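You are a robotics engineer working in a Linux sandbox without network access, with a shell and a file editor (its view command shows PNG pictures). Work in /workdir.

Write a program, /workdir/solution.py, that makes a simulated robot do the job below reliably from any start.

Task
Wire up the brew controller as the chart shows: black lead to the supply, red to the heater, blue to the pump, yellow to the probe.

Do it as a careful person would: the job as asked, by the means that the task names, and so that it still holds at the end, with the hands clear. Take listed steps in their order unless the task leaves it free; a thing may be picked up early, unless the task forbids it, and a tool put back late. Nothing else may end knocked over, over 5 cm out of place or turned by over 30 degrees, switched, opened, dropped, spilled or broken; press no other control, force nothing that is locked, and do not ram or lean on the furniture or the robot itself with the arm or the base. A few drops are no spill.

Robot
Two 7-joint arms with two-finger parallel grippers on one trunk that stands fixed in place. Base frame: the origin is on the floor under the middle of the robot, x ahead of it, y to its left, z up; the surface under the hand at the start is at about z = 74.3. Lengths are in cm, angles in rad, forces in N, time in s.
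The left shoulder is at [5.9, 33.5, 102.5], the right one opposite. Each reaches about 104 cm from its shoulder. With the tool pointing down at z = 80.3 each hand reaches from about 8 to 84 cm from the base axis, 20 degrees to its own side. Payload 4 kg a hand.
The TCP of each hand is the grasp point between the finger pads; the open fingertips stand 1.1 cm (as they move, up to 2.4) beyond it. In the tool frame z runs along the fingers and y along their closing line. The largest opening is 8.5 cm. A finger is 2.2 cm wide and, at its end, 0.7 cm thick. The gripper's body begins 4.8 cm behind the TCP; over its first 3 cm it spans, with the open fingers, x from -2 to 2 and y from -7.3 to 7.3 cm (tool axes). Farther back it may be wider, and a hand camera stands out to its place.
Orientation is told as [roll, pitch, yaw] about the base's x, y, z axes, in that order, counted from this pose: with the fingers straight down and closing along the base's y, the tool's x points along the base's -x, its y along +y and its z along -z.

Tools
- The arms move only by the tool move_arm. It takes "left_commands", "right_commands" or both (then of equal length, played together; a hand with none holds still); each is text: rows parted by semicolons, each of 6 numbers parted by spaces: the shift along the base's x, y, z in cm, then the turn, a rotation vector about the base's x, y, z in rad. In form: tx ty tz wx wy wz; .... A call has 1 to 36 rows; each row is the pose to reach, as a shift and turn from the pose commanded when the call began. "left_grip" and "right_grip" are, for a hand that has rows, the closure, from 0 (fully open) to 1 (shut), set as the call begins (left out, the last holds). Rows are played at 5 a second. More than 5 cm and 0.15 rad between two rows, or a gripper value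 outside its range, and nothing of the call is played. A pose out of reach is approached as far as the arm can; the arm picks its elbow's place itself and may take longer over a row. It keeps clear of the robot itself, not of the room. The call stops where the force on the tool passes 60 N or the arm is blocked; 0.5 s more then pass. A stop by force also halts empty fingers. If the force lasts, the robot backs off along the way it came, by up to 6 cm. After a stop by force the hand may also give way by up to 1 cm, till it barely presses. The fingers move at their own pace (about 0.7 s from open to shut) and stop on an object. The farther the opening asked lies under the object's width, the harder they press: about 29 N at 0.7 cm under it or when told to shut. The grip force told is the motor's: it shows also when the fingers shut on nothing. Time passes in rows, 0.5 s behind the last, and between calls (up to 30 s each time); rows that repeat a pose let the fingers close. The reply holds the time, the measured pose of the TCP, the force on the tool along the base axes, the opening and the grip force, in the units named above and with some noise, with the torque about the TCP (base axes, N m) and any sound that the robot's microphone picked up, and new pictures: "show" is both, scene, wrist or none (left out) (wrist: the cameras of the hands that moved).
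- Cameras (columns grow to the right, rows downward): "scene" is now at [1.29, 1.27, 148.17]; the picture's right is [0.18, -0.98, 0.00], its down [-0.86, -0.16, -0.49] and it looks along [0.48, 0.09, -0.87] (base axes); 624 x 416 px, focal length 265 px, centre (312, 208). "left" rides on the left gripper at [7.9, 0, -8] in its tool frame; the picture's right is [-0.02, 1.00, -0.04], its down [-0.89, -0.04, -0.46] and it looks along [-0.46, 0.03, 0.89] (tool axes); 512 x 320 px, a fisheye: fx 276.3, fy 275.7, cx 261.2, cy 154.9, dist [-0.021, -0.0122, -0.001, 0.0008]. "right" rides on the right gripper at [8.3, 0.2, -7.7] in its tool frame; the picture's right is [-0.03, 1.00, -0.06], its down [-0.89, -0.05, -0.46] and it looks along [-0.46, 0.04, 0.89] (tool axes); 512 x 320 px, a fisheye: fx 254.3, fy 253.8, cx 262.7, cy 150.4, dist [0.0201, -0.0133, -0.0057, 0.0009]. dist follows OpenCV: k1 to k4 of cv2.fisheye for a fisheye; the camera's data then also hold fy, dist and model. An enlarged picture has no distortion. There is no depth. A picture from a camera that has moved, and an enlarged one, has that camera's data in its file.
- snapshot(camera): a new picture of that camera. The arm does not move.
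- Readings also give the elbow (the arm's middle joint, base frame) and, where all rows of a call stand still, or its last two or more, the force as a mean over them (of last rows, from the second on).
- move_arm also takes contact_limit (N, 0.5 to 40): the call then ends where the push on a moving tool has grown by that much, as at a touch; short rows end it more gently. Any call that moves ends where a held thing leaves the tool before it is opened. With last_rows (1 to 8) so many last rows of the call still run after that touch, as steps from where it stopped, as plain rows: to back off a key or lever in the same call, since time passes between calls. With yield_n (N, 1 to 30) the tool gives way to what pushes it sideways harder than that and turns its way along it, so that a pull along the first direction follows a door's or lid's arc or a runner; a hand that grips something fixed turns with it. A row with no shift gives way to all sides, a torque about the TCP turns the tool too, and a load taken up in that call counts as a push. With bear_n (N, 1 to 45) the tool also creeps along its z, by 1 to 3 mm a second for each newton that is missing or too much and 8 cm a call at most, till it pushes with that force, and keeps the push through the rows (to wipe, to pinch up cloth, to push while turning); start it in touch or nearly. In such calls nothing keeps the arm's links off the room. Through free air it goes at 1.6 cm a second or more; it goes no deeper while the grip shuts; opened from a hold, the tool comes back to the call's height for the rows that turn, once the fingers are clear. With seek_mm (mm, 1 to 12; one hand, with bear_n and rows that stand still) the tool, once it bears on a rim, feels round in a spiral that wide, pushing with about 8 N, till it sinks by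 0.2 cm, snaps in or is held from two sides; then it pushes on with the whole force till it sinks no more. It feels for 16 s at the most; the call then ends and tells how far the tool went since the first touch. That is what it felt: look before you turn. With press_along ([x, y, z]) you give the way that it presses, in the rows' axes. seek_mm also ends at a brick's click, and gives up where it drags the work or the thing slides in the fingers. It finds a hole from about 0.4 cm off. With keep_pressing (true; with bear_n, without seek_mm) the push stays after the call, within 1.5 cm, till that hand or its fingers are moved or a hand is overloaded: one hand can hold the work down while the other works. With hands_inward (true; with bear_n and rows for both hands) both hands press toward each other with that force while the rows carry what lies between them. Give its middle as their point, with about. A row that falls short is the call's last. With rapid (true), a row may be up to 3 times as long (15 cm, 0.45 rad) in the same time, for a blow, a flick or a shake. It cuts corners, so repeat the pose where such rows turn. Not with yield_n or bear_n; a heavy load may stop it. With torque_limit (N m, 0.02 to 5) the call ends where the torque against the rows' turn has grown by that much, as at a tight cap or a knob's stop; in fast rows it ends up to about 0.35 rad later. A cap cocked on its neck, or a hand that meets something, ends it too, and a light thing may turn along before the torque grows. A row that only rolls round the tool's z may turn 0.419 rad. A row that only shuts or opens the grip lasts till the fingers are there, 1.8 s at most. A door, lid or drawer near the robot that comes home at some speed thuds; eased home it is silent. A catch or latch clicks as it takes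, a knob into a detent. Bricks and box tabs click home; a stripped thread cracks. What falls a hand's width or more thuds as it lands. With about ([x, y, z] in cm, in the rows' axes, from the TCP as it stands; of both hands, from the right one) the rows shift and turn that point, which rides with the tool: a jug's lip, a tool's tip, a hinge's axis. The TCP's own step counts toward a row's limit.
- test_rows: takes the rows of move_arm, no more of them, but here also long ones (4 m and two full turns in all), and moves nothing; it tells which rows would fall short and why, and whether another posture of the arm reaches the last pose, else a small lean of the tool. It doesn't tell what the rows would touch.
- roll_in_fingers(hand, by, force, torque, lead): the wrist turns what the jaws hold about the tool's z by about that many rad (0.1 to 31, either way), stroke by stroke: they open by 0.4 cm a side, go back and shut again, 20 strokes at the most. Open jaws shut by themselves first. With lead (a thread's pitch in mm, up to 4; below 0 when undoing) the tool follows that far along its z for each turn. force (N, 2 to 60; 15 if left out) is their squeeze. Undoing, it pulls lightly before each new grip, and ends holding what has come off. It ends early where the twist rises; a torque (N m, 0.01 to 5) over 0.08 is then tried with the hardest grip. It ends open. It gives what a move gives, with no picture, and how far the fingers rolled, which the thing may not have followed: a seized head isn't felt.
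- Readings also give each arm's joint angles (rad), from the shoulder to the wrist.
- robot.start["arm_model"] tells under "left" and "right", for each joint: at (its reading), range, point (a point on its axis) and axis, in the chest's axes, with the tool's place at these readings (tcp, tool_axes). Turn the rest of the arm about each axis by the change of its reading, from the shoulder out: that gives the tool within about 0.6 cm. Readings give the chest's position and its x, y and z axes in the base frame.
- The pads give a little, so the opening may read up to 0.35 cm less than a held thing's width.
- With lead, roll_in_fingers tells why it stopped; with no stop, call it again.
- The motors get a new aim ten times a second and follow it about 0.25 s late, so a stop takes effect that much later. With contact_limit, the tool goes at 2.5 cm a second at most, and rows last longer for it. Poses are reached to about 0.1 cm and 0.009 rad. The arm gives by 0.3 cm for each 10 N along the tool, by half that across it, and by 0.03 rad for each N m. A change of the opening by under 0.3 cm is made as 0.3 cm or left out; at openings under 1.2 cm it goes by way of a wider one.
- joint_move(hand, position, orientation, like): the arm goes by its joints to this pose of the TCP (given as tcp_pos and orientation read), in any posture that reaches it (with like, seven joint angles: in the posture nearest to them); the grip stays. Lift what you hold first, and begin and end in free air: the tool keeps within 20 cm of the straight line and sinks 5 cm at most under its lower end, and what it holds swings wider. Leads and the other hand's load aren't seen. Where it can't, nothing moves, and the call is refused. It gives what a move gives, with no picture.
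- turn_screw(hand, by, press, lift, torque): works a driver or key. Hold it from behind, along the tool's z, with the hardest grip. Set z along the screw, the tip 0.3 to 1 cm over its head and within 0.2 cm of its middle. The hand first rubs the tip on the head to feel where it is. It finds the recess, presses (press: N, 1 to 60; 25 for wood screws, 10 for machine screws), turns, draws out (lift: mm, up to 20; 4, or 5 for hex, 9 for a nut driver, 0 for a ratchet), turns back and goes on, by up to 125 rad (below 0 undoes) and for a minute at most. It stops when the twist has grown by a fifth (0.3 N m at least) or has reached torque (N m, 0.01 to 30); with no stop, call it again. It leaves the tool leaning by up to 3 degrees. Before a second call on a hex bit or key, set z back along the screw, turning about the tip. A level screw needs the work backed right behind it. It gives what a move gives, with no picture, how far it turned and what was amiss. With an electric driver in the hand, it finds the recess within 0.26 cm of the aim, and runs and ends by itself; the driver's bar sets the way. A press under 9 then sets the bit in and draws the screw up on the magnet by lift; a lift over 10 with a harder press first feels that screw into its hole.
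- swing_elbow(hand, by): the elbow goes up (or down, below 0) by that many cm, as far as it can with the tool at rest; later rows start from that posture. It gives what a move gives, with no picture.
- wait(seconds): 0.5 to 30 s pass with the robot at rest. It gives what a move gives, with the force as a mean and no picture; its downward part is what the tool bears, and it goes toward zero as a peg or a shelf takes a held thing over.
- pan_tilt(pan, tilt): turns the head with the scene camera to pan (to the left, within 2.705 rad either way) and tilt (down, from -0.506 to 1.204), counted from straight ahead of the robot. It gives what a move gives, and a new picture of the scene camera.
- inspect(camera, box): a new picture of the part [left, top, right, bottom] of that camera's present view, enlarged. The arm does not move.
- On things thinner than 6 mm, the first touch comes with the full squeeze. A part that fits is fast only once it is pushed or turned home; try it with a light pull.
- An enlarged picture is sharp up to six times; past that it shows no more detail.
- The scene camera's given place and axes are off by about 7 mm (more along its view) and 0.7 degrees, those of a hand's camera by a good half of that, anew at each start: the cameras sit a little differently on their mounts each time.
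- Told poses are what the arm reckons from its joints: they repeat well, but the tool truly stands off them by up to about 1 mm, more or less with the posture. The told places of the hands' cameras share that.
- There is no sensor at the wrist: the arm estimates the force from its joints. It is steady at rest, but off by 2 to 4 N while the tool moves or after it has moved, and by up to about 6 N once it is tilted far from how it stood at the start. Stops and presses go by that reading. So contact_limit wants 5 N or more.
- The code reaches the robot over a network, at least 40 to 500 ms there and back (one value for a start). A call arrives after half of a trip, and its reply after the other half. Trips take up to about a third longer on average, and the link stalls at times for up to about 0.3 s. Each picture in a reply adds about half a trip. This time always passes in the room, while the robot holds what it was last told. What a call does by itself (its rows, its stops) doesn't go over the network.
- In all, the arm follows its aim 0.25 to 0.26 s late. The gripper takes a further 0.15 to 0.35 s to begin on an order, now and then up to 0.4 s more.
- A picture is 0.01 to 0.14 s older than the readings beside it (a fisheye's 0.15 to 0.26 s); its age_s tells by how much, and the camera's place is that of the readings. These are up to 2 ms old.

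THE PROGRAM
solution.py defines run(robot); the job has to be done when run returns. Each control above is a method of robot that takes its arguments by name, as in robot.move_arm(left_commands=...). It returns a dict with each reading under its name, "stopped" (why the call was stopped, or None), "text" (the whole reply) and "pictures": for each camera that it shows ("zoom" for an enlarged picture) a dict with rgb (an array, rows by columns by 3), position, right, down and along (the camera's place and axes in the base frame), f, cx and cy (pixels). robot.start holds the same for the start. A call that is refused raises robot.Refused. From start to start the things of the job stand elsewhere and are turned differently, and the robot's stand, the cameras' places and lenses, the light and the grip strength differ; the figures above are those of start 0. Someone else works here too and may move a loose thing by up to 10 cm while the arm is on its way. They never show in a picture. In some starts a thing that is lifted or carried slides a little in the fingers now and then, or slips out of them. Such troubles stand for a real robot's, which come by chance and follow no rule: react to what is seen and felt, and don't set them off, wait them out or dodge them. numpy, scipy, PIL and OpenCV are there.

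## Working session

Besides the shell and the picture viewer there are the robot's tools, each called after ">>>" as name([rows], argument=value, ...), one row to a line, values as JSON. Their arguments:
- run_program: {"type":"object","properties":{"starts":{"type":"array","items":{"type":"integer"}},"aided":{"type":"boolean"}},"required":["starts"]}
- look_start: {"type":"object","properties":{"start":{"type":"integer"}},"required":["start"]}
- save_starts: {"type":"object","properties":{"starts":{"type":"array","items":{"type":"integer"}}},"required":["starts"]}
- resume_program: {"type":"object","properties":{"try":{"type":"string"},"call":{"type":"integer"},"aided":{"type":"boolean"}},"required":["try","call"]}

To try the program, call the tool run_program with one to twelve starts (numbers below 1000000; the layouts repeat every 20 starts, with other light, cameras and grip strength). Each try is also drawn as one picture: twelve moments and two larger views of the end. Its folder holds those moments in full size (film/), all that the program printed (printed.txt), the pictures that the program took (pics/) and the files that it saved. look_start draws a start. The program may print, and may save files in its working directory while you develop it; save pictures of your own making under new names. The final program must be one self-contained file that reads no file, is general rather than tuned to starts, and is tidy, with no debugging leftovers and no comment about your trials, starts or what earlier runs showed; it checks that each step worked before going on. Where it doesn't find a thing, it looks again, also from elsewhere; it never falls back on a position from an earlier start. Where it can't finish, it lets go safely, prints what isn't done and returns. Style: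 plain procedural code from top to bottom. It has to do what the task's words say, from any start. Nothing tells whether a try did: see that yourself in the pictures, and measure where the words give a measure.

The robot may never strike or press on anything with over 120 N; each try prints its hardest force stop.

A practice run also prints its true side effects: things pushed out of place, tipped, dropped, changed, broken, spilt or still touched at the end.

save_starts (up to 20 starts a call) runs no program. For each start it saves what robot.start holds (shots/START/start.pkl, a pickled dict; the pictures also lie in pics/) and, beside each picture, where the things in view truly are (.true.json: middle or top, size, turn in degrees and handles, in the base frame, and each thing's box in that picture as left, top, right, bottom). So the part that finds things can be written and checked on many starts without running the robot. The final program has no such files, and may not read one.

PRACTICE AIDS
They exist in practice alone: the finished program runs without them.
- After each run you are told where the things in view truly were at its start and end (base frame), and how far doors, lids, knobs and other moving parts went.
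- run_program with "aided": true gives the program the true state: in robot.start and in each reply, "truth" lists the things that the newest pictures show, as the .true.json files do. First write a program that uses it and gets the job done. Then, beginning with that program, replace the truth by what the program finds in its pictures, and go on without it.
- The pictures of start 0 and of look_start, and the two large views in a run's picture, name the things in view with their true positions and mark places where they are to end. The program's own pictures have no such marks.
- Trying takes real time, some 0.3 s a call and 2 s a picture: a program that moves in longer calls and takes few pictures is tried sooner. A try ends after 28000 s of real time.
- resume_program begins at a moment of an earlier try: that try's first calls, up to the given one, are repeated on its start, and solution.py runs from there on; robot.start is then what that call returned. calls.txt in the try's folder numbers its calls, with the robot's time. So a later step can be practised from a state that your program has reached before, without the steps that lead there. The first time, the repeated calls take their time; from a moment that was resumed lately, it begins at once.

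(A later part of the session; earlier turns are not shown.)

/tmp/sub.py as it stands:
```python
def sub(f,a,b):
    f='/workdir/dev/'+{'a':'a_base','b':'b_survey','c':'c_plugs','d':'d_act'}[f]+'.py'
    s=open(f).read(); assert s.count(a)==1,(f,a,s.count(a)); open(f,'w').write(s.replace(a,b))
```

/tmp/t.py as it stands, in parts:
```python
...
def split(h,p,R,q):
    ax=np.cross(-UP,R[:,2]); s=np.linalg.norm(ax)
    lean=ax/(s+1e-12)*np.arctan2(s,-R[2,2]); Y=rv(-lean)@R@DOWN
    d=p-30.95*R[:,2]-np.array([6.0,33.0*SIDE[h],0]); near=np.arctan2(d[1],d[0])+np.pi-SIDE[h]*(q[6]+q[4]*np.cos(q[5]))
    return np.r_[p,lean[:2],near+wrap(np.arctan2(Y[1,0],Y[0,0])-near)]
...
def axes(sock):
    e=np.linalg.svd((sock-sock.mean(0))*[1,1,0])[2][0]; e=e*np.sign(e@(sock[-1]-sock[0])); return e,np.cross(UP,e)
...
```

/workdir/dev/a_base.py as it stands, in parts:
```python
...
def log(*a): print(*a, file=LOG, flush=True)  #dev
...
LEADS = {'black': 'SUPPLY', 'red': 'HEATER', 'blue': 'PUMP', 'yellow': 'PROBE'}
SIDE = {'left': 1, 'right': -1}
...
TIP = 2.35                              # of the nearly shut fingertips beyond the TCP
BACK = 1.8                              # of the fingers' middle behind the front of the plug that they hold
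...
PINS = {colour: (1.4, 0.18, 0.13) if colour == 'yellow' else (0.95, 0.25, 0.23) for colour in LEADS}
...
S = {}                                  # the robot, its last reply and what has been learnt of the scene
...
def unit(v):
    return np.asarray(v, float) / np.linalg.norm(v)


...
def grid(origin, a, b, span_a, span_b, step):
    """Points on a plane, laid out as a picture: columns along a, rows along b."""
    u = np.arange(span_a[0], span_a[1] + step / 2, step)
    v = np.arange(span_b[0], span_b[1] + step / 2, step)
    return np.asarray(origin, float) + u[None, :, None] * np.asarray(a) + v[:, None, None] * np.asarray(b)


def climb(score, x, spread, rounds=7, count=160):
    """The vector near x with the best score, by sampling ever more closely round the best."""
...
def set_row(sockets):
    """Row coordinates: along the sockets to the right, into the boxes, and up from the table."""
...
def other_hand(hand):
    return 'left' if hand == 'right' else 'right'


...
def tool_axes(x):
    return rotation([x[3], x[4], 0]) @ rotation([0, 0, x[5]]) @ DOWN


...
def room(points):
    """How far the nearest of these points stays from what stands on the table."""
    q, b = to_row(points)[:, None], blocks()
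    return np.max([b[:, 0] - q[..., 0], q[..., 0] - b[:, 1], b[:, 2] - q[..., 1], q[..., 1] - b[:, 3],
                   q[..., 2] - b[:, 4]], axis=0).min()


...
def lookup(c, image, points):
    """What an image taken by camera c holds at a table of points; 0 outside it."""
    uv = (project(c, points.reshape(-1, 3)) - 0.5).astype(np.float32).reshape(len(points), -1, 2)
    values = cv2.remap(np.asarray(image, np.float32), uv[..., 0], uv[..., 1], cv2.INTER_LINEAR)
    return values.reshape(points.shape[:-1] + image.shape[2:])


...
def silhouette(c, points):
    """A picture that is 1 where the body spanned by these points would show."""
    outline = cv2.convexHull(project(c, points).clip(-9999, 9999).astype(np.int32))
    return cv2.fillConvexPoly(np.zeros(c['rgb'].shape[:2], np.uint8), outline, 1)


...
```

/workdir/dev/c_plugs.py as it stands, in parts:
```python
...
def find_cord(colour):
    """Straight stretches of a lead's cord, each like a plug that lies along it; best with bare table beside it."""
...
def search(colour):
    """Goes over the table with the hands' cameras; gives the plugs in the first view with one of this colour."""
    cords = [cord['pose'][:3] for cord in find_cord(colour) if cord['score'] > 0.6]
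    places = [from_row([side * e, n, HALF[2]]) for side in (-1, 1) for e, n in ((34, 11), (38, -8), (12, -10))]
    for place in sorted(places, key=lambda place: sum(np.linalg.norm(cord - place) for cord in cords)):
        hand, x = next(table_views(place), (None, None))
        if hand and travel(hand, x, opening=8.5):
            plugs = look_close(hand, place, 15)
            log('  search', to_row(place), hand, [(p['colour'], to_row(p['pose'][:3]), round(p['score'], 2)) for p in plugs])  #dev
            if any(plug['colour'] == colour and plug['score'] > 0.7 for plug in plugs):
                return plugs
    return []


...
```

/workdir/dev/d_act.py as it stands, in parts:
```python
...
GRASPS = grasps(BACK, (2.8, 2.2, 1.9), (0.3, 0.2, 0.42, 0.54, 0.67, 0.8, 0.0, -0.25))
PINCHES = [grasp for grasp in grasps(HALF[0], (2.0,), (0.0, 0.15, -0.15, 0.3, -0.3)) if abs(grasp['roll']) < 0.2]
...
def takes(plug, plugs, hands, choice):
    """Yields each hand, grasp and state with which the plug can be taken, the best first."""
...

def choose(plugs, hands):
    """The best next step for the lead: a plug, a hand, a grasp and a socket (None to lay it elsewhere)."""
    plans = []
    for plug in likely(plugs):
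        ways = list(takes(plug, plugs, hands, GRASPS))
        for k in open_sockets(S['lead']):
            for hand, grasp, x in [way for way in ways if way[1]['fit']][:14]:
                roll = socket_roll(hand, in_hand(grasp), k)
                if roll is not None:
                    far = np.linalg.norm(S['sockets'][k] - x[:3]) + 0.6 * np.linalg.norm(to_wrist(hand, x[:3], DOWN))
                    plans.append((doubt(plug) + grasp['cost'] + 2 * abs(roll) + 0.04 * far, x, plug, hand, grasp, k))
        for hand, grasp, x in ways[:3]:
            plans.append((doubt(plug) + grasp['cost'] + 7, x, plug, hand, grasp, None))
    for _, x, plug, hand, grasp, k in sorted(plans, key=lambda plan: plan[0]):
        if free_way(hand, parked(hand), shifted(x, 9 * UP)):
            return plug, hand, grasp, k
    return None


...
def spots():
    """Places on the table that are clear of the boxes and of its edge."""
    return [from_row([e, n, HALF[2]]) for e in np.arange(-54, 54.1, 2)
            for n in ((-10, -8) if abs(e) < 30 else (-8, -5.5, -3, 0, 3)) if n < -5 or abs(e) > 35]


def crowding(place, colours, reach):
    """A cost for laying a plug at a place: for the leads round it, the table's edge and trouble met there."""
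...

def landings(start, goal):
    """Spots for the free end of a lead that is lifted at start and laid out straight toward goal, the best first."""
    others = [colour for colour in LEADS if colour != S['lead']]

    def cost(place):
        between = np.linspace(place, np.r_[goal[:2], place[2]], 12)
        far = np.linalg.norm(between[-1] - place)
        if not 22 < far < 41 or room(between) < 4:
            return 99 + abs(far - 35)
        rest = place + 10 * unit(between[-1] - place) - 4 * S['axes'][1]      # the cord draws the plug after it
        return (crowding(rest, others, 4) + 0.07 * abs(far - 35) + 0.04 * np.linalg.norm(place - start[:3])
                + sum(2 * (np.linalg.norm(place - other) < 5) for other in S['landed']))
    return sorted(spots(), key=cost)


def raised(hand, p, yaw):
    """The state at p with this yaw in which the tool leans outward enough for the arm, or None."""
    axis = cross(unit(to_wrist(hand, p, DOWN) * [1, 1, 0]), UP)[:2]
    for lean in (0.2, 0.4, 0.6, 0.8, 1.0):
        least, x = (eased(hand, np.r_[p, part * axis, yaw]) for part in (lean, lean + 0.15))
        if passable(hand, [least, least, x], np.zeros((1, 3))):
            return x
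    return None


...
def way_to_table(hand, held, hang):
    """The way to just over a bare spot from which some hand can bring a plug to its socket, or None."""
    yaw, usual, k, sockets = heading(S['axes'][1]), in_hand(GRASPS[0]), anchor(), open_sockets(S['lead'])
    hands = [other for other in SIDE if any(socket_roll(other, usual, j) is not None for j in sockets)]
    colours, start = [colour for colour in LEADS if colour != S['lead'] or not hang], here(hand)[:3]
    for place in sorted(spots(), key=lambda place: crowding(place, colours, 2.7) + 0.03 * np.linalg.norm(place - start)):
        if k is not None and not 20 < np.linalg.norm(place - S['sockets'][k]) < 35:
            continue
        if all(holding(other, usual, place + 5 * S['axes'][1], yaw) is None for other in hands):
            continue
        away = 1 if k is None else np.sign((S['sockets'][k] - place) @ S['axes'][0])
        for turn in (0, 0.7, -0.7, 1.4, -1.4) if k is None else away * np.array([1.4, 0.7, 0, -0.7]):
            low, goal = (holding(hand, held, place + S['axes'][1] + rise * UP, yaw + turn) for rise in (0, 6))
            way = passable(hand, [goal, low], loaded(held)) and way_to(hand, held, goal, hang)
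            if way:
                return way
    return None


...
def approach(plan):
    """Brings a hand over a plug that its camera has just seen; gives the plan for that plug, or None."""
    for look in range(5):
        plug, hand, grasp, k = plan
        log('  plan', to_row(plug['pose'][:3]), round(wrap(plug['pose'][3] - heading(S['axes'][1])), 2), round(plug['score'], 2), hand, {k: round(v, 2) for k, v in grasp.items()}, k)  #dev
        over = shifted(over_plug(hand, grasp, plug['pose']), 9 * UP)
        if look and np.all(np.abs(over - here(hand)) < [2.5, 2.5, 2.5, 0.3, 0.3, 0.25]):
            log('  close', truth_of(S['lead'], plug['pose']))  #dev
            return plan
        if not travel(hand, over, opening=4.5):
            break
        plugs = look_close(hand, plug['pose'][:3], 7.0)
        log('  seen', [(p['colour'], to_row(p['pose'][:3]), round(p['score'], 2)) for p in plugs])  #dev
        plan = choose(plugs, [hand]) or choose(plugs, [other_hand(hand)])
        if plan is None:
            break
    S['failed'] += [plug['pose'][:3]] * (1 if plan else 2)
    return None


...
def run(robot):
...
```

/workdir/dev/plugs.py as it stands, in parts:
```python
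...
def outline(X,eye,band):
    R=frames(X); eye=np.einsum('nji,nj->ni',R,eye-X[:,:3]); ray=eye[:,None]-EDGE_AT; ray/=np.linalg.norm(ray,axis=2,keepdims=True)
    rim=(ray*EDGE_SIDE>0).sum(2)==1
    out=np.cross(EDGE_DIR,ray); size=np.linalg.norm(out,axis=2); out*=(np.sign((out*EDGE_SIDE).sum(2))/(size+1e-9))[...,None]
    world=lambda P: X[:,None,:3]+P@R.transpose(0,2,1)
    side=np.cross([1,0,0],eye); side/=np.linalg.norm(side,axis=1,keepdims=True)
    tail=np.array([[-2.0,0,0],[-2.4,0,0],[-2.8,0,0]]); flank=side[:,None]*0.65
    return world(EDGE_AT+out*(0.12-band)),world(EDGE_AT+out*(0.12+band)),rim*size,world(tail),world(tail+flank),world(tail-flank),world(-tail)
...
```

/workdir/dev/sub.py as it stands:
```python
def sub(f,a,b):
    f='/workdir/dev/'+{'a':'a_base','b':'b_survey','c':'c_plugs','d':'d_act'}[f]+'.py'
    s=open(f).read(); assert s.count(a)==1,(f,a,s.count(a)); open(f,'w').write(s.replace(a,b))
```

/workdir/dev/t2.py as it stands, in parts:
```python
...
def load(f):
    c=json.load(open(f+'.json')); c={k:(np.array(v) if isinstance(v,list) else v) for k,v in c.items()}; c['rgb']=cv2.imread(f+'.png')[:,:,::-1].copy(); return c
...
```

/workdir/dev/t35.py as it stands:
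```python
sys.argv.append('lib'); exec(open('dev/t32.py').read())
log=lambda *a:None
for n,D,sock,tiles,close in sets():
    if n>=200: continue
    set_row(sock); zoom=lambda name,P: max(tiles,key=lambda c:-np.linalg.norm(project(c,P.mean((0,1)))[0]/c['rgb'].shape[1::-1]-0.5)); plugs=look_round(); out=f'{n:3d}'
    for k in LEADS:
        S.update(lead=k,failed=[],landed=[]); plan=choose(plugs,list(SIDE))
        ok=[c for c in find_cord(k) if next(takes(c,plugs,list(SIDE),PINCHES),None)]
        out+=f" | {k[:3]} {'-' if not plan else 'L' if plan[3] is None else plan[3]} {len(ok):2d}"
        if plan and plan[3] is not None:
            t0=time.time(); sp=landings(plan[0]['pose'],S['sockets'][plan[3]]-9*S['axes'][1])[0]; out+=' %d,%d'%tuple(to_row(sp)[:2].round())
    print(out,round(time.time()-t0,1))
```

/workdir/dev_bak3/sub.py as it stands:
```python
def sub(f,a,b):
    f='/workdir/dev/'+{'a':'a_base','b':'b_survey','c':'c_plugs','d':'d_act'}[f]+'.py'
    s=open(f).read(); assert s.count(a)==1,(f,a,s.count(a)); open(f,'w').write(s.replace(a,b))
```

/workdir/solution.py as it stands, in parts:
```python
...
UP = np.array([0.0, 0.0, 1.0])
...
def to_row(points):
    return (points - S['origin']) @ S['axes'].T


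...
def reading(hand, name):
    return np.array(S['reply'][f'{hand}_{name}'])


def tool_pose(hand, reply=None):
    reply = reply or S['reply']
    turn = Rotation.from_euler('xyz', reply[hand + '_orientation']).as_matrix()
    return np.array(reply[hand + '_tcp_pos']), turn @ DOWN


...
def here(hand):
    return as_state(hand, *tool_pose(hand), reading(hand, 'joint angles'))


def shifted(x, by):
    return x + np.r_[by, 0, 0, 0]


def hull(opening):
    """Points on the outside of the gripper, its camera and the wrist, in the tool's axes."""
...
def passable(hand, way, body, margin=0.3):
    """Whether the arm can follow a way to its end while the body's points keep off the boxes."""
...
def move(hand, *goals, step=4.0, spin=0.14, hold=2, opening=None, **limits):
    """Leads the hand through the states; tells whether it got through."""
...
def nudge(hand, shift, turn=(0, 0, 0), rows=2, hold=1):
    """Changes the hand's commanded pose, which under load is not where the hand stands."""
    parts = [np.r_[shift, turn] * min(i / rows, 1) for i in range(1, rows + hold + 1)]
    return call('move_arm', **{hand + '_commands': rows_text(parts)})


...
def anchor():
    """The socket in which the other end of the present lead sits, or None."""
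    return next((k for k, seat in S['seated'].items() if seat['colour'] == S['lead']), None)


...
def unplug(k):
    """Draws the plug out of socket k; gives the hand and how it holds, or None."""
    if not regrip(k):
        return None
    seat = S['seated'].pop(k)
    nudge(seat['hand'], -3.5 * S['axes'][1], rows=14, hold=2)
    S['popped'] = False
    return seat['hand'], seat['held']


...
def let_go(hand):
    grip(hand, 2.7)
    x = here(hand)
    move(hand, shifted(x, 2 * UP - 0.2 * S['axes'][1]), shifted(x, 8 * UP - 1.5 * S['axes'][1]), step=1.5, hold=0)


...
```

View /workdir/view/m.png

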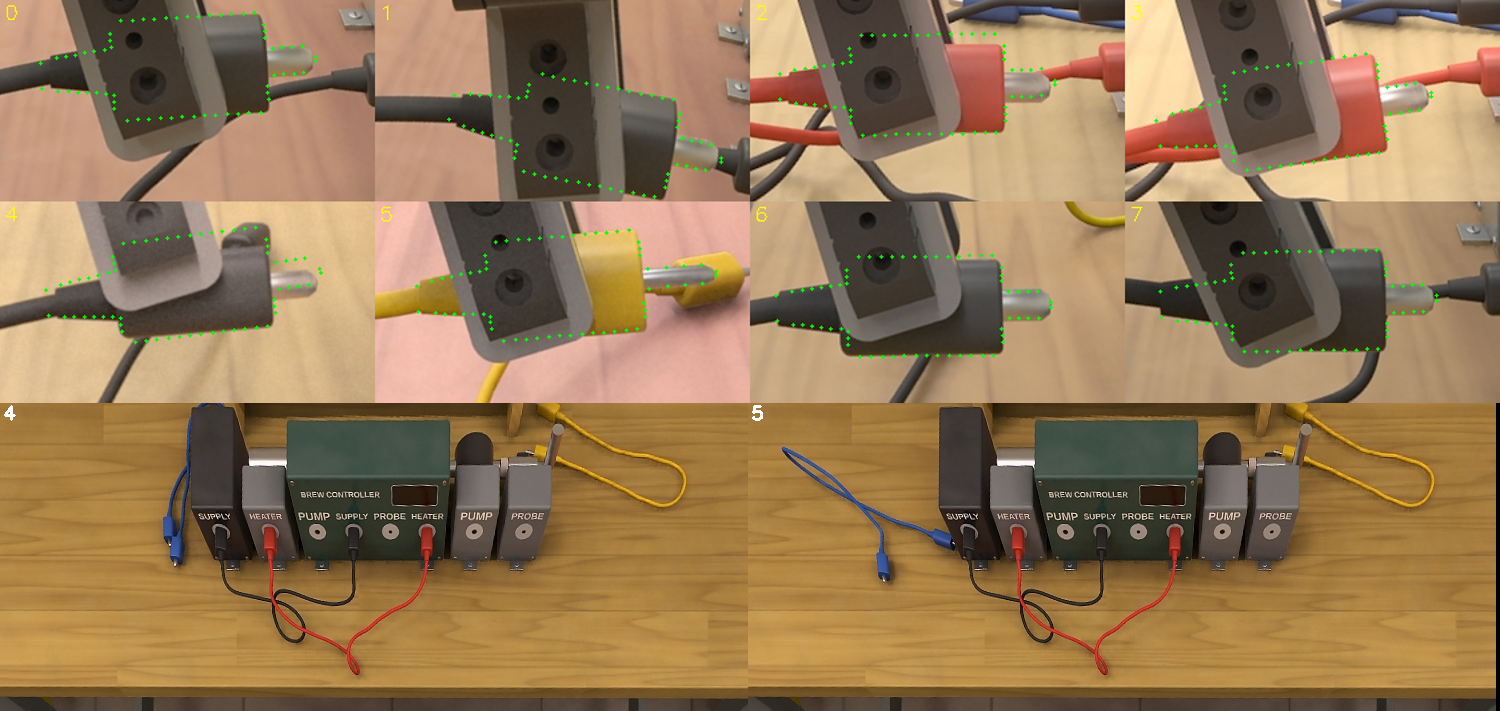

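```bash
cd /workdir && cat > dev/land.py <<'E'
import re,sys,glob,subprocess
out={}
for r in sorted(glob.glob(f'runs/{sys.argv[1]}_*')):
    L=subprocess.run(['./lg',r],capture_output=True,text=True).stdout.split('\n')
    for a,b in zip(L,L[1:]):
        m=re.search(r'landing \[(\S+) (\S+)\].*home',a); n=re.search(r'^#\S+ (\w+) \[(\d)\] \[\(\[(\S+?) ?, (\S+?) ?\]',b)
        if m and n: out.setdefault(n[1]+n[2],[]).append('%s:%d,%d>%d,%d'%(r[-2:],*[round(float(v)) for v in (m[1],m[2],n[3],n[4])]))
for k,v in out.items(): print(k,*v)
E
python3 dev/land.py 032; grep -B8 -A7 -m2 landing runs/032_start309/log.txt | tail -8 | cut -c1-70 | sed 's/  */ /g';  ./lg runs/032_start309 5 5 | cut -c1-80;  ./lg runs/032_start312 6 6 | cut -c1-80
```

```text
black0 00:32,-6>22,-11 02:32,-6>13,-15 04:32,-6>25,-11 06:32,-6>24,-9 07:30,-6>30,-9 09:32,-6>21,-8 12:26,-8>18,-11 13:30,-6>16,-9 15:36,-3>21,-10 18:32,-6>22,-10
red5 00:-48,-3>-39,-8 02:-48,-3>-41,-10 04:-50,-3>-40,-9 06:-48,-3>-42,-6 07:-48,-3>-44,-5 09:-54,-3>-38,-9 09:20,-8>11,-13 12:-54,-3>-39,-8 12:20,-8>13,-14 13:-48,-3>-43,-6 15:-48,-3>-41,-10 18:-48,-3>-41,-4
blue6 00:-44,-6>-23,-10 02:-42,-8>-25,-11 04:-42,-8>-27,-14 06:-44,-6>-26,-8 07:-44,-6>-36,-8 09:-44,-6>-31,-9 12:-44,-6>-32,-10 13:-44,-6>-28,-12 15:-42,-6>-26,-10 18:-42,-8>-32,-14
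yellow4 00:54,3>44,-2 02:54,3>45,-4 04:54,3>46,-2 06:54,3>48,-1 07:54,3>47,-3 09:54,3>45,-4 12:54,3>45,-3 13:54,3>49,-3 15:54,3>47,0 18:54,3>45,-4
 landing [-54. -3. 0.78]
 left to [-41.59 3.29 11.71] [-0.06 -0.29 2.93] err [ 0.02 -0.
 left to [-41.59 3.29 21. ] [-0.01 -0.35 2.92] err [ 0.06 0.
 left to [-41.59 3.29 36. ] [-0.01 -0.35 2.91] err [-0.07 -0.
 left to [-41.59 3.29 51. ] [-0.01 -0.75 2.9 ] err [ 0.06 -0.
 left to [-54. 0. 51.] [ 0.12 -0.74 2.89] err [ 0.02 0.06 -0.
 left to [-14.35 -10.36 14.85] [-0.07 -0.29 2.89] err [-0.05 0.
 right to [ 3.28 -14.44 14.56] [ 0.77 -0.47 3.14] err [-0.03 -0

#5@195 blue [2, 6] [([-30.83, -6.99], 0.94), ([-35.58, -8.56], 0.92)] 513.4 |pla
 |POSTURE left
#6@248 blue [2, 6] [([-32.31, -5.76], 0.91), ([-36.37, -6.67], 0.89)] 623.6 |pla
```

```bash
cd /workdir && cat > dev/v3.py <<'E'
V=eval(os.environ.get('V','{}'))
def profile(colour):
    length, radius, _ = PINS[colour]
    flanks = ([(x, 0.9) for x in np.linspace(-2.65, -0.15, 13)] + [(-4.2, 0.24)]
              + [(x, 0.43 + 0.115 * (x + 2.85)) for x in np.linspace(-3.9, -3.0, 6)]
              + [(x, radius) for x in np.linspace(0.12, length - 0.25, V.get('n',6))])
    ends = [(x, z, out) for x, out in ((0.02, 1), (-2.87, -1)) for z in (0.45, 0.57, 0.7)] + [(length, 0.04, 1)]
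    return np.array([(x, s * z, 0, s) for x, z in flanks for s in (-1, 1)]
                    + [(x, s * z, out, 0) for x, z, out in ends for s in (-1, 1)])


def side_fit(c, colour, front, axes, tool):
    """How far a held plug is ahead of, over and nose-down from where it is thought to be, and how sure that is."""
    step, (p, R), outline = 0.025, tool, profile(colour)
    plane = grid(front - BACK * axes[:, 0], axes[:, 0], axes[:, 2], (-5, 5), (-5, 5), step)
    corners = np.array([[x, y, z] for y in (-1.6, 1.6) for s in (-1, 1)
                        for x, z in ((1.2 * s, -5), (1.15 * s, TIP - 0.3), (0.8 * s, TIP))])
    bare = 1 - ndi.maximum_filter(lookup(c, silhouette(c, p + corners @ R.T), plane), 9)
    shade = cv2.GaussianBlur(np.log(lookup(c, c['rgb'], plane) + 20), (0, 0), 1)
    swell = outline[:, 3] * (np.abs(outline[:, 1]) > 0.8)        # the square body looks wider or narrower as it rolls

    def score(poses, band, hidden_score=0.4):
        cos, sin = np.cos(poses[:, 2:3]), np.sin(poses[:, 2:3])

        def at(image, off):
            x, z = (outline[:, :2] + off + [BACK, 0]).T
            z = z + swell * poses[:, 3:].clip(-0.13, 0.08)
            u, v = 5 + poses[:, :1] + cos * x + sin * z, 5 + poses[:, 1:2] - sin * x + cos * z
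            return cv2.remap(image, np.float32(u / step), np.float32(v / step), cv2.INTER_LINEAR)

        across, along = (np.linalg.norm(at(shade, off) - at(shade, -off), axis=2)
                         for off in (band * outline[:, 2:], band * outline[:, :1:-1]))
        edge, seen = np.maximum(across - along, 0) / (across + 0.2), at(bare, 0)
        if hidden_score is None:
            return (edge * seen).sum(1) / seen.sum(1)
        return (edge * seen + hidden_score * (1 - seen)).mean(1) - 0.01 * (poses[:, :2] ** 2).sum(1)

    def sharp(poses):
        return score(poses, 0.04) + score(poses, 0.08)

    poses, fits = np.mgrid[-1.2:1.21:0.1, -1.0:1.61:0.08, -0.6:0.81:0.04, 0:1].reshape(4, -1).T, []
    rough = score(poses, 0.1)
    for _ in range(6):
        start = poses[rough.argmax()]
        rough[np.all(np.abs(poses - start) < [0.25, 0.1, 0.06, 1], axis=1)] = -1
        fits.append(climb(sharp, start, [0.06, 0.05, 0.025, V.get('w',0.06)]))
    pose = fits[sharp(np.array(fits)).argmax()]
    S['dbg'] = plane  #dev
    return pose[:3], score(pose[None], 0.1, None)[0]
E
cat > dev/t37.py <<'E'
import glob,os
if len(sys.argv)>1: exec(open(sys.argv[1]).read())
E=[];N=[]
for r in sorted(glob.glob('runs/02[78]_*')+glob.glob('runs/030_*')):
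  es=[]
  for f in sorted(glob.glob(r+'/*side.pkl'))[:9]:
    hand,c,held,x,colour,truth,op,sock=pickle.load(open(f,'rb'))
    set_row(sock); R=tool_axes(x); front=x[:3]-R@held[0].T@held[1]; A=R@held[0].T
    t=min((t for t in truth or [] if t['name']==colour+' plug'),key=lambda t:np.linalg.norm(t['centre']-front),default=None)
    if not t or np.linalg.norm(t['centre']-front)>3: continue
    pose,sc=side_fit(c,colour,front,A,(x[:3],R)); m=1.8-(1.33 if colour=='yellow' else 1.53)
    e=np.array([pose[0]-1.8+m*np.cos(pose[2]),0,pose[1]-m*np.sin(pose[2])])-(np.array(t['centre'])-front)@A
    dp=pose[2]-np.arcsin(A[2,0])-np.radians(90-t['tilt']); es.append([*e,dp,e[2]-2.5*dp,sc,op]); N.append(f[14:21])
  E+=es
E=np.array(E); np.set_printoptions(precision=3); print(len(E),E.mean(0),E.std(0),'minscore',np.sort(E[:,5])[:4])
for i in np.argsort(-np.abs(E[:,4]-E[:,4].mean()))[:4]: print(N[i],E[i])
E
export OMP_NUM_THREADS=1; (./rt dev/t37.py > /tmp/a.txt & ./rt dev/t37.py dev/v3.py > /tmp/b.txt; wait); cat /tmp/a.txt /tmp/b.txt
```

```text
112 [ 0.029  0.    -0.023 -0.007 -0.007  0.598  1.555] [0.083 0.052 0.084 0.014 0.093 0.047 0.058] minscore [0.487 0.496 0.504 0.509]
112/006 [-0.057  0.012  0.16  -0.082  0.364  0.601  1.51 ]
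112/005 [-0.01  -0.072  0.19  -0.05   0.315  0.541  1.57 ]
111/026 [-0.049 -0.039 -0.169  0.005 -0.181  0.565  1.56 ]
111/029 [-0.031  0.051 -0.173  0.003 -0.18   0.615  1.56 ]
112 [ 0.038  0.    -0.022 -0.005 -0.009  0.593  1.555] [0.084 0.052 0.081 0.012 0.085 0.045 0.058] minscore [0.495 0.496 0.496 0.498]
118/024 [ 0.084  0.074 -0.217  0.04  -0.317  0.553  1.6  ]
119/023 [-0.02  -0.016  0.097 -0.026  0.162  0.565  1.56 ]
114/031 [ 0.155 -0.043 -0.173  0.001 -0.176  0.569  1.56 ]
111/026 [-0.036 -0.039 -0.162  0.005 -0.175  0.553  1.56 ]
```

```bash
cd /workdir && sed -i 's/  E+=es/  E+=list(np.array(es)-np.median(es,0)*[1,1,1,0,1,0,0]) if es else []/' dev/t37.py; export OMP_NUM_THREADS=1; (V="dict(n=9)" ./rt dev/t37.py dev/v3.py > /tmp/a.txt & ./rt dev/t37.py dev/v3.py > /tmp/b.txt; wait); cat /tmp/a.txt /tmp/b.txt; (echo "import os"; cat dev/v3.py dev/t20.py) > /tmp/t20b.py; ./rt /tmp/t20b.py runs/028_start118/024_side.pkl runs/032_start307/024_side.pkl runs/032_start312/0{19,05}_side.pkl runs/032_start315/033_side.pkl runs/030_start112/00[56]_side.pkl runs/030_start117/029_side.pkl
```

```text
112 [ 0.001  0.006 -0.002 -0.005 -0.005  0.59   1.555] [0.068 0.048 0.072 0.011 0.076 0.045 0.058] minscore [0.492 0.496 0.499 0.499]
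118/024 [ 0.061  0.048 -0.104  0.039 -0.252  0.562  1.6  ]
111/026 [-0.12  -0.015 -0.199  0.002 -0.207  0.565  1.56 ]
111/029 [-0.104  0.075 -0.197  0.001 -0.201  0.611  1.56 ]
118/006 [-0.078 -0.074  0.227 -0.004  0.187  0.577  1.56 ]
112 [ 0.001  0.006 -0.001 -0.005 -0.005  0.593  1.555] [0.068 0.048 0.072 0.012 0.076 0.045 0.058] minscore [0.495 0.496 0.496 0.498]
118/024 [ 0.064  0.048 -0.104  0.04  -0.252  0.553  1.6  ]
111/026 [-0.1   -0.015 -0.198  0.005 -0.211  0.553  1.56 ]
118/006 [-0.076 -0.074  0.245 -0.     0.197  0.608  1.56 ]
111/029 [-0.102  0.075 -0.196  0.002 -0.201  0.602  1.56 ]
0 028_start118/024 blue 1.6 [ 0.1  -0.14  0.04] 0.55 err [ 0.08  0.07 -0.21] 0.040 yaw -0.29
1 032_start307/024 black 1.48 [ 0.16  0.62 -0.06] 0.5 
2 032_start312/019 red 1.68 [-0.07  0.25  0.01] 0.6 
3 032_start312/005 black 1.51 [ 0.27  0.17 -0.08] 0.63 
4 032_start315/033 yellow 1.56 [ 0.18  0.27 -0.08] 0.6 
5 030_start112/005 black 1.57 [0.16 0.19 0.  ] 0.64 err [ 0.07 -0.07  0.08] 0.019 yaw 0.05
6 030_start112/006 black 1.51 [-0.64 -0.1  -0.38] 0.62 err [0.04 0.01 0.05] -0.035 yaw -0.01
7 030_start117/029 blue 1.56 [ 0.1   0.05 -0.01] 0.56 err [ 0.09 -0.05 -0.06] -0.011 yaw 2.55
```

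View /workdir/view/m.png

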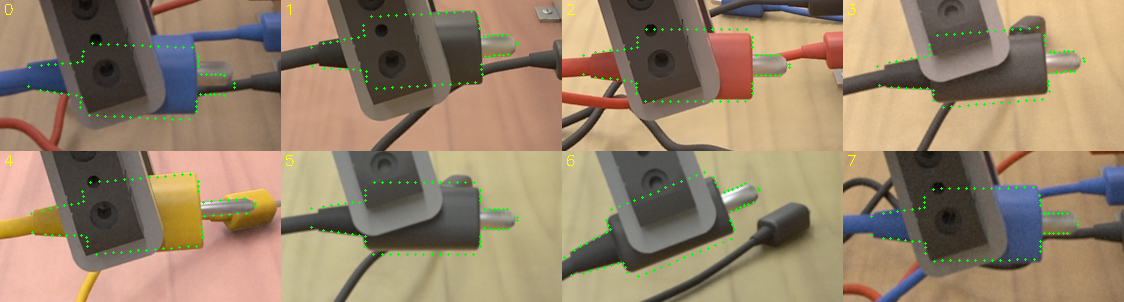

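```bash
cd /workdir && grep -E '^  (plan|seen)' runs/032_start307/log.txt | head -10 | sed -E "s/np.float(32|64)//g; s/array//g; s/  +/ /g; s/'//g; s/, fit.*\}//; s/back: 1.8, //" | cut -c1-200
```

```text
 plan [30.86 1.9 0.77] -2.94 0.91 right {opening: 2.2, facing: 1, tilt: 0.2, roll: -0.15 3
 seen [(black, ([30.69, 1.98, 0.77]), (0.96)), (black, ([27.87, 1.55, 0.77]), (0.94))]
 plan [30.69 1.98 0.77] -2.98 0.96 right {opening: 2.2, facing: -1, tilt: 0.3, roll: -0.15 3
 seen [(yellow, ([32.58, 7.14, 0.77]), (0.97)), (black, ([28.03, 1.32, 0.77]), (0.89)), (black, ([30.86, 1.73, 0.77]), (0.81))]
 plan [30.86 1.73 0.77] -2.9 0.81 right {opening: 2.2, facing: 1, tilt: 0.3, roll: -0.15 3
 seen [(black, ([27.85, 1.54, 0.77]), (0.94)), (black, ([30.67, 1.92, 0.77]), (0.94))]
 plan [30.67 1.92 0.77] -2.99 0.94 right {opening: 2.2, facing: -1, tilt: 0.3, roll: -0.15 3
 seen [(yellow, ([32.57, 7.13, 0.77]), (0.97)), (black, ([28.06, 1.29, 0.77]), (0.88)), (black, ([30.85, 1.74, 0.77]), (0.81))]
 plan [30.85 1.74 0.77] -2.92 0.81 right {opening: 2.2, facing: 1, tilt: 0.2, roll: -0.15 3
 seen [(black, ([30.69, 1.97, 0.77]), (0.96)), (black, ([27.86, 1.57, 0.77]), (0.94))]
```

```bash
cd /workdir && python3 - <<'E'
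exec(open('dev/sub.py').read())
s=open('dev/c_plugs.py').read(); v=open('dev/v3.py').read().split('\n',1)[1].replace("V.get('n',6)","6").replace("V.get('w',0.06)","0.06")
v=v.replace('def profile(colour):\n','def profile(colour):\n    """Points on a plug\'s outline as seen from the side, from its front, each with its outward direction."""\n')
open('dev/c_plugs.py','w').write(s[:s.index('def profile')]+v)
sub('d',"def choose(plugs, hands):","def choose(plugs, hands, choice=GRASPS):")
sub('d',"ways = list(takes(plug, plugs, hands, GRASPS))","ways = list(takes(plug, plugs, hands, choice))")
sub('d',"plan = choose(plugs, [hand]) or choose(plugs, [other_hand(hand)])","plan = look and choose(plugs, [hand], [grasp]) or choose(plugs, [hand]) or choose(plugs, [other_hand(hand)])")
sub('c',"if any(plug['colour'] == colour and plug['score'] > 0.7 for plug in plugs):","if any(plug['colour'] == colour for plug in plugs):")
s=open('dev/d_act.py').read(); a=s.index('def landings'); b=s.index('def raised')
s=s[:a]+'''def landings(start, goal):
    """Spots for the free end of a lead that is lifted at start and laid out straight toward goal, the best first."""
    others, found = [colour for colour in LEADS if colour != S['lead']], []
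    for place in spots():
        end = np.r_[goal[:2], place[2]]
        far = np.linalg.norm(end - place)
        if 18 < far < 41 and room(np.linspace(place, end, 12)) > 4:
            rest = end + min(0.72 * far, 25) * unit(place - end) - 3 * S['axes'][1]   # the cord draws the plug along
            cost = crowding(rest, others, 3.3) + 0.07 * abs(far - 35) + 0.03 * np.linalg.norm(place - start[:3])
            found.append((cost + sum(2 * (np.linalg.norm(place - other) < 7) for other in S['landed']), place))
    return [place for _, place in sorted(found, key=lambda item: item[0])]


'''+s[b:]
open('dev/d_act.py','w').write(s)
sub('d','''        if k is not None and not 20 <''','''        if hang and not landings(start, place):
            continue
        if k is not None and not 20 <''')
s=open('dev/t35.py').read().replace("-9*S['axes'][1]","-10.4*S['axes'][1]").replace("ok=[c for c in find_cord(k) if next(takes(c,plugs,list(SIDE),PINCHES),None)]","ok=[]").replace("n>=200","n>=20")
open('dev/t35.py','w').write(s)
E
./build;  ./rt dev/t35.py
```

```text
1467 solution.py
  0 | bla 3  0 32,-5 | red 1  0 -48,0 | blu 2  0 -42,0 | yel 7  0 54,3 0.0
  1 | bla 3  0 32,-6 | red 1  0 -46,3 | blu 2  0 -30,-6 | yel 7  0 54,3 0.0
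  2 | bla 3  0 32,-6 | red 1  0 -46,3 | blu 2  0 -42,0 | yel 7  0 54,3 0.0
  3 | bla 3  0 32,-5 | red 1  0 -48,0 | blu 2  0 -38,-3 | yel 7  0 54,0 0.0
  4 | bla 3  0 32,-6 | red 1  0 -48,3 | blu 2  0 -42,0 | yel 7  0 54,3 0.0
  5 | bla 3  0 32,-5 | red 1  0 -40,0 | blu 2  0 -42,0 | yel 7  0 54,3 0.0
  6 | bla 3  0 32,-6 | red 1  0 -46,3 | blu 2  0 -36,-3 | yel 7  0 54,3 0.0
  7 | bla 3  0 30,-5 | red 1  0 -48,0 | blu 2  0 -42,0 | yel 7  0 54,3 0.0
  8 | bla 3  0 32,-6 | red 1  0 -46,3 | blu L  0 | yel 7  0 54,3 0.0
  9 | bla 3  0 32,-5 | red 1  0 -50,-8 | blu 2  0 -42,0 | yel 7  0 54,3 0.0
 10 | bla 3  0 32,-6 | red -  0 | blu 2  0 -38,-3 | yel 7  0 54,3 0.0
 11 | bla 3  0 32,-6 | red 1  0 -46,3 | blu 2  0 -42,0 | yel 7  0 54,3 0.0
 12 | bla 3  0 32,-5 | red 1  0 -50,-8 | blu 2  0 -42,0 | yel 7  0 54,3 0.0
 13 | bla 3  0 30,-6 | red 1  0 -46,3 | blu 2  0 -42,0 | yel 7  0 54,3 0.0
 14 | bla 3  0 32,-5 | red 1  0 -46,3 | blu 2  0 -42,0 | yel 7  0 54,3 0.0
 15 | bla 3  0 32,-6 | red 1  0 -46,3 | blu 2  0 -42,0 | yel -  0 0.1
 16 | bla 3  0 32,-6 | red 1  0 -48,0 | blu 2  0 -36,-3 | yel 7  0 54,3 0.0
 17 | bla 3  0 32,-6 | red 1  0 -46,3 | blu 2  0 -36,-3 | yel 7  0 54,3 0.0
 18 | bla 3  0 32,-5 | red 1  0 -46,3 | blu -  0 | yel -  0 0.1
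 19 | bla 3  0 32,-6 | red 1  0 -50,-8 | blu 2  0 -42,0 | yel 7  0 54,3 0.0
```

```bash
cd /workdir && python3 - <<'E'
exec(open('dev/sub.py').read())
sub('d','''    seat = S['seated'].pop(k)
    nudge(seat['hand'], -3.5 * S['axes'][1], rows=14, hold=2)
    S['popped'] = False
    return seat['hand'], seat['held']
''','''    hand = S['seated'][k]['hand']
    nudge(hand, -3.5 * S['axes'][1], rows=14, hold=2)
    S['popped'] = reading(hand, 'opening') < 1.2  # the fingers slid off, so the seat has to be checked
    if S['popped']:
        let_go(hand)
        return None
    return hand, S['seated'].pop(k)['held']
''')
E
cat > dev/x9.py <<'E'


_call, _deliver, TR = call, deliver, np.random.default_rng()
def call(name, **a):
    reply = _call(name, **a)
    h = S.get('carrying')
    if name == 'move_arm' and h and h + '_grip' not in a and 0.1 < reading(h, 'opening') < 1.9 and TR.random() < 0.03 and S.get('drops', 0) < 4:
        S['drops'] = S.get('drops', 0) + 1
        log('  INJECT drop', to_row(tool_pose(h)[0]))
        for g in (0.65, 1.0):
            new = _call('move_arm', **{h + '_commands': '0 0 0 0 0 0', h + '_grip': g})
        return dict(new, stopped='injected', heard=reply.get('heard'))
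    return reply
def deliver(hand, held, k, hang):
    if not hang and not S.get('edged') and TR.random() < 0.4:
        x = here(hand); y = shifted(x, 3 * UP + (-23 - to_row(x[:3])[1]) * S['axes'][1] + 0.4 * ((S['sockets'][anchor()] - x[:3]) @ S['axes'][0]) * S['axes'][0])
        if passable(hand, [x, y], hull(2)):
            S['edged'] = True; log('  INJECT edge')
            move(hand, shifted(x, 3 * UP), y, step=2, contact_limit=10); let_go(hand); return
    S['carrying'] = hand
    _deliver(hand, held, k, hang)
    S['carrying'] = None
E
cat $(cat dev/LIB) dev/x9.py > solution.py
```

```text
(no output)
```

>>> run_program(starts=[401,409,407,414], aided=true)

```text
start 401: the program ran to its end; ended at 1371 s after 549 calls; force stops 0; side effects: none; picture: runs/033_start401/film.png
truly, at the start (base frame, cm): black lead middle [48.9, -42.3, 74.9]; black plug middle [41.8, -30.3, 75.4], turned -129.0 degrees; black plug middle [37.4, -37.1, 75.4], turned -106.0 degrees; red lead middle [57.6, 16.5, 74.9]; red plug middle [71.3, 16.9, 75.4], turned -86.0 degrees; red plug middle [69.1, 11.3, 75.4], turned -87.0 degrees; blue lead middle [65.0, 9.0, 75.1]; blue plug middle [55.3, 10.5, 75.4], turned -121.0 degrees; blue plug middle [51.6, 10.6, 75.4], turned -142.0 degrees; yellow lead middle [52.3, -67.2, 74.9]; yellow plug middle [63.3, -57.2, 75.4], turned -55.0 degrees; yellow plug middle [66.0, -69.9, 75.4], turned -82.0 degrees
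truly, at the end (base frame, cm): black lead middle [47.0, -3.3, 76.5]; black plug middle [56.7, -15.7, 79.4], turned 79.0 degrees; black plug middle [60.3, 2.9, 79.3], turned 80.0 degrees; red lead middle [47.6, -12.8, 77.5]; red plug middle [59.0, -4.1, 79.4], turned -100.0 degrees; red plug middle [54.8, -25.6, 79.4], turned 78.0 degrees; blue lead middle [46.9, -19.7, 77.5]; blue plug middle [57.6, -10.8, 79.4], turned 80.0 degrees; blue plug middle [53.7, -32.4, 79.4], turned 79.0 degrees; yellow lead middle [44.0, -28.1, 77.3]; yellow plug middle [52.6, -39.4, 79.4], turned -101.0 degrees; yellow plug middle [56.0, -20.7, 79.4], turned -100.0 degrees

start 409: the program ran to its end; ended at 1121 s after 426 calls; force stops 0; side effects: none; picture: runs/033_start409/film.png
truly, at the start (base frame, cm): black lead middle [60.1, -37.8, 73.4]; black plug middle [49.5, -30.7, 73.8], turned -89.0 degrees; black plug middle [46.4, -36.7, 73.8], turned -102.0 degrees; red lead middle [63.0, 35.0, 73.3]; red plug middle [75.8, 35.0, 73.8], turned -94.0 degrees; red plug middle [75.9, 31.3, 73.8], turned -102.0 degrees; blue lead middle [75.0, 25.8, 73.3]; blue plug middle [61.9, 28.7, 73.8], turned -87.0 degrees; blue plug middle [62.2, 23.7, 73.8], turned -87.0 degrees; yellow lead middle [40.2, -45.2, 73.3]; yellow plug middle [52.5, -46.0, 73.8], turned -109.0 degrees; yellow plug middle [53.6, -49.1, 73.8], turned -95.0 degrees
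truly, at the end (base frame, cm): black lead middle [53.4, 6.8, 75.1]; black plug middle [65.3, 13.4, 77.8], turned 78.0 degrees; black plug middle [60.6, -5.0, 77.8], turned 76.0 degrees; red lead middle [51.5, -1.8, 75.3]; red plug middle [58.2, -14.6, 77.7], turned -106.0 degrees; red plug middle [63.6, 6.4, 77.8], turned -103.0 degrees; blue lead middle [48.0, -7.5, 75.1]; blue plug middle [56.6, -21.5, 77.8], turned 76.0 degrees; blue plug middle [61.8, -0.2, 77.8], turned 77.0 degrees; yellow lead middle [47.2, -16.6, 75.5]; yellow plug middle [55.1, -28.3, 77.8], turned -105.0 degrees; yellow plug middle [59.6, -9.9, 77.8], turned -104.0 degrees

start 407: the program ran to its end; ended at 1532 s after 667 calls; force stops 0; side effects: wl black a on the floor; wl black b on the floor; picture: runs/033_start407/film.png
truly, at the start (base frame, cm): black lead middle [71.6, -32.4, 74.4]; black plug middle [58.7, -32.3, 74.9], turned -79.0 degrees; black plug middle [58.7, -35.1, 74.9], turned -87.0 degrees; red lead middle [57.2, 42.3, 74.4]; red plug middle [66.8, 43.6, 74.9], turned -117.0 degrees; red plug middle [72.1, 38.1, 74.9], turned -100.0 degrees; blue lead middle [78.0, 32.8, 74.4]; blue plug middle [65.1, 28.9, 74.9], turned -67.0 degrees; blue plug middle [68.5, 23.6, 74.9], turned -55.0 degrees; yellow lead middle [49.7, -36.6, 74.4]; yellow plug middle [63.8, -37.5, 74.9], turned -99.0 degrees; yellow plug middle [57.9, -47.9, 74.9], turned -138.0 degrees
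truly, at the end (base frame, cm): black lead middle [48.1, -6.6, 0.5]; red lead middle [50.4, 0.6, 76.5]; red plug middle [58.4, -11.4, 78.9], turned -98.0 degrees; red plug middle [61.4, 10.0, 78.8], turned -96.0 degrees; blue lead middle [49.6, -6.3, 76.9]; blue plug middle [57.6, -18.4, 78.8], turned -179.0 degrees; blue plug middle [60.4, 3.2, 78.9], turned 83.0 degrees; yellow lead middle [47.7, -14.4, 76.7]; yellow plug middle [56.8, -25.4, 78.9], turned -99.0 degrees; yellow plug middle [59.3, -6.6, 78.9], turned -98.0 degrees
Not done: the black lead does not join the controller and the supply.

start 414: the program ran to its end; ended at 974 s after 394 calls; force stops 0; side effects: none; picture: runs/033_start414/film.png
truly, at the start (base frame, cm): black lead middle [76.8, -31.9, 73.9]; black plug middle [62.3, -31.6, 74.4], turned -85.0 degrees; black plug middle [65.7, -36.2, 74.4], turned -90.0 degrees; red lead middle [64.3, 50.4, 73.9]; red plug middle [76.1, 43.2, 74.4], turned -133.0 degrees; red plug middle [73.2, 42.1, 74.4], turned -115.0 degrees; blue lead middle [60.6, 25.7, 73.9]; blue plug middle [49.8, 26.5, 74.4], turned -112.0 degrees; blue plug middle [48.9, 18.4, 74.4], turned -99.0 degrees; yellow lead middle [73.9, -56.6, 73.9]; yellow plug middle [78.5, -43.3, 74.4], turned -28.0 degrees; yellow plug middle [86.7, -50.5, 74.4], turned -57.0 degrees
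truly, at the end (base frame, cm): black lead middle [48.1, 7.8, 75.9]; black plug middle [57.5, 18.1, 78.5], turned 96.0 degrees; black plug middle [59.0, -0.6, 78.5], turned 93.0 degrees; red lead middle [47.7, -1.5, 76.4]; red plug middle [59.9, -10.9, 78.4], turned 96.0 degrees; red plug middle [58.0, 11.1, 78.5], turned -84.0 degrees; blue lead middle [50.8, -8.5, 76.7]; blue plug middle [60.6, -17.6, 78.5], turned -86.0 degrees; blue plug middle [58.6, 4.4, 78.5], turned 96.0 degrees; yellow lead middle [49.9, -15.9, 76.5]; yellow plug middle [61.4, -24.6, 78.5], turned -86.0 degrees; yellow plug middle [59.7, -5.8, 78.5], turned -85.0 degrees
```

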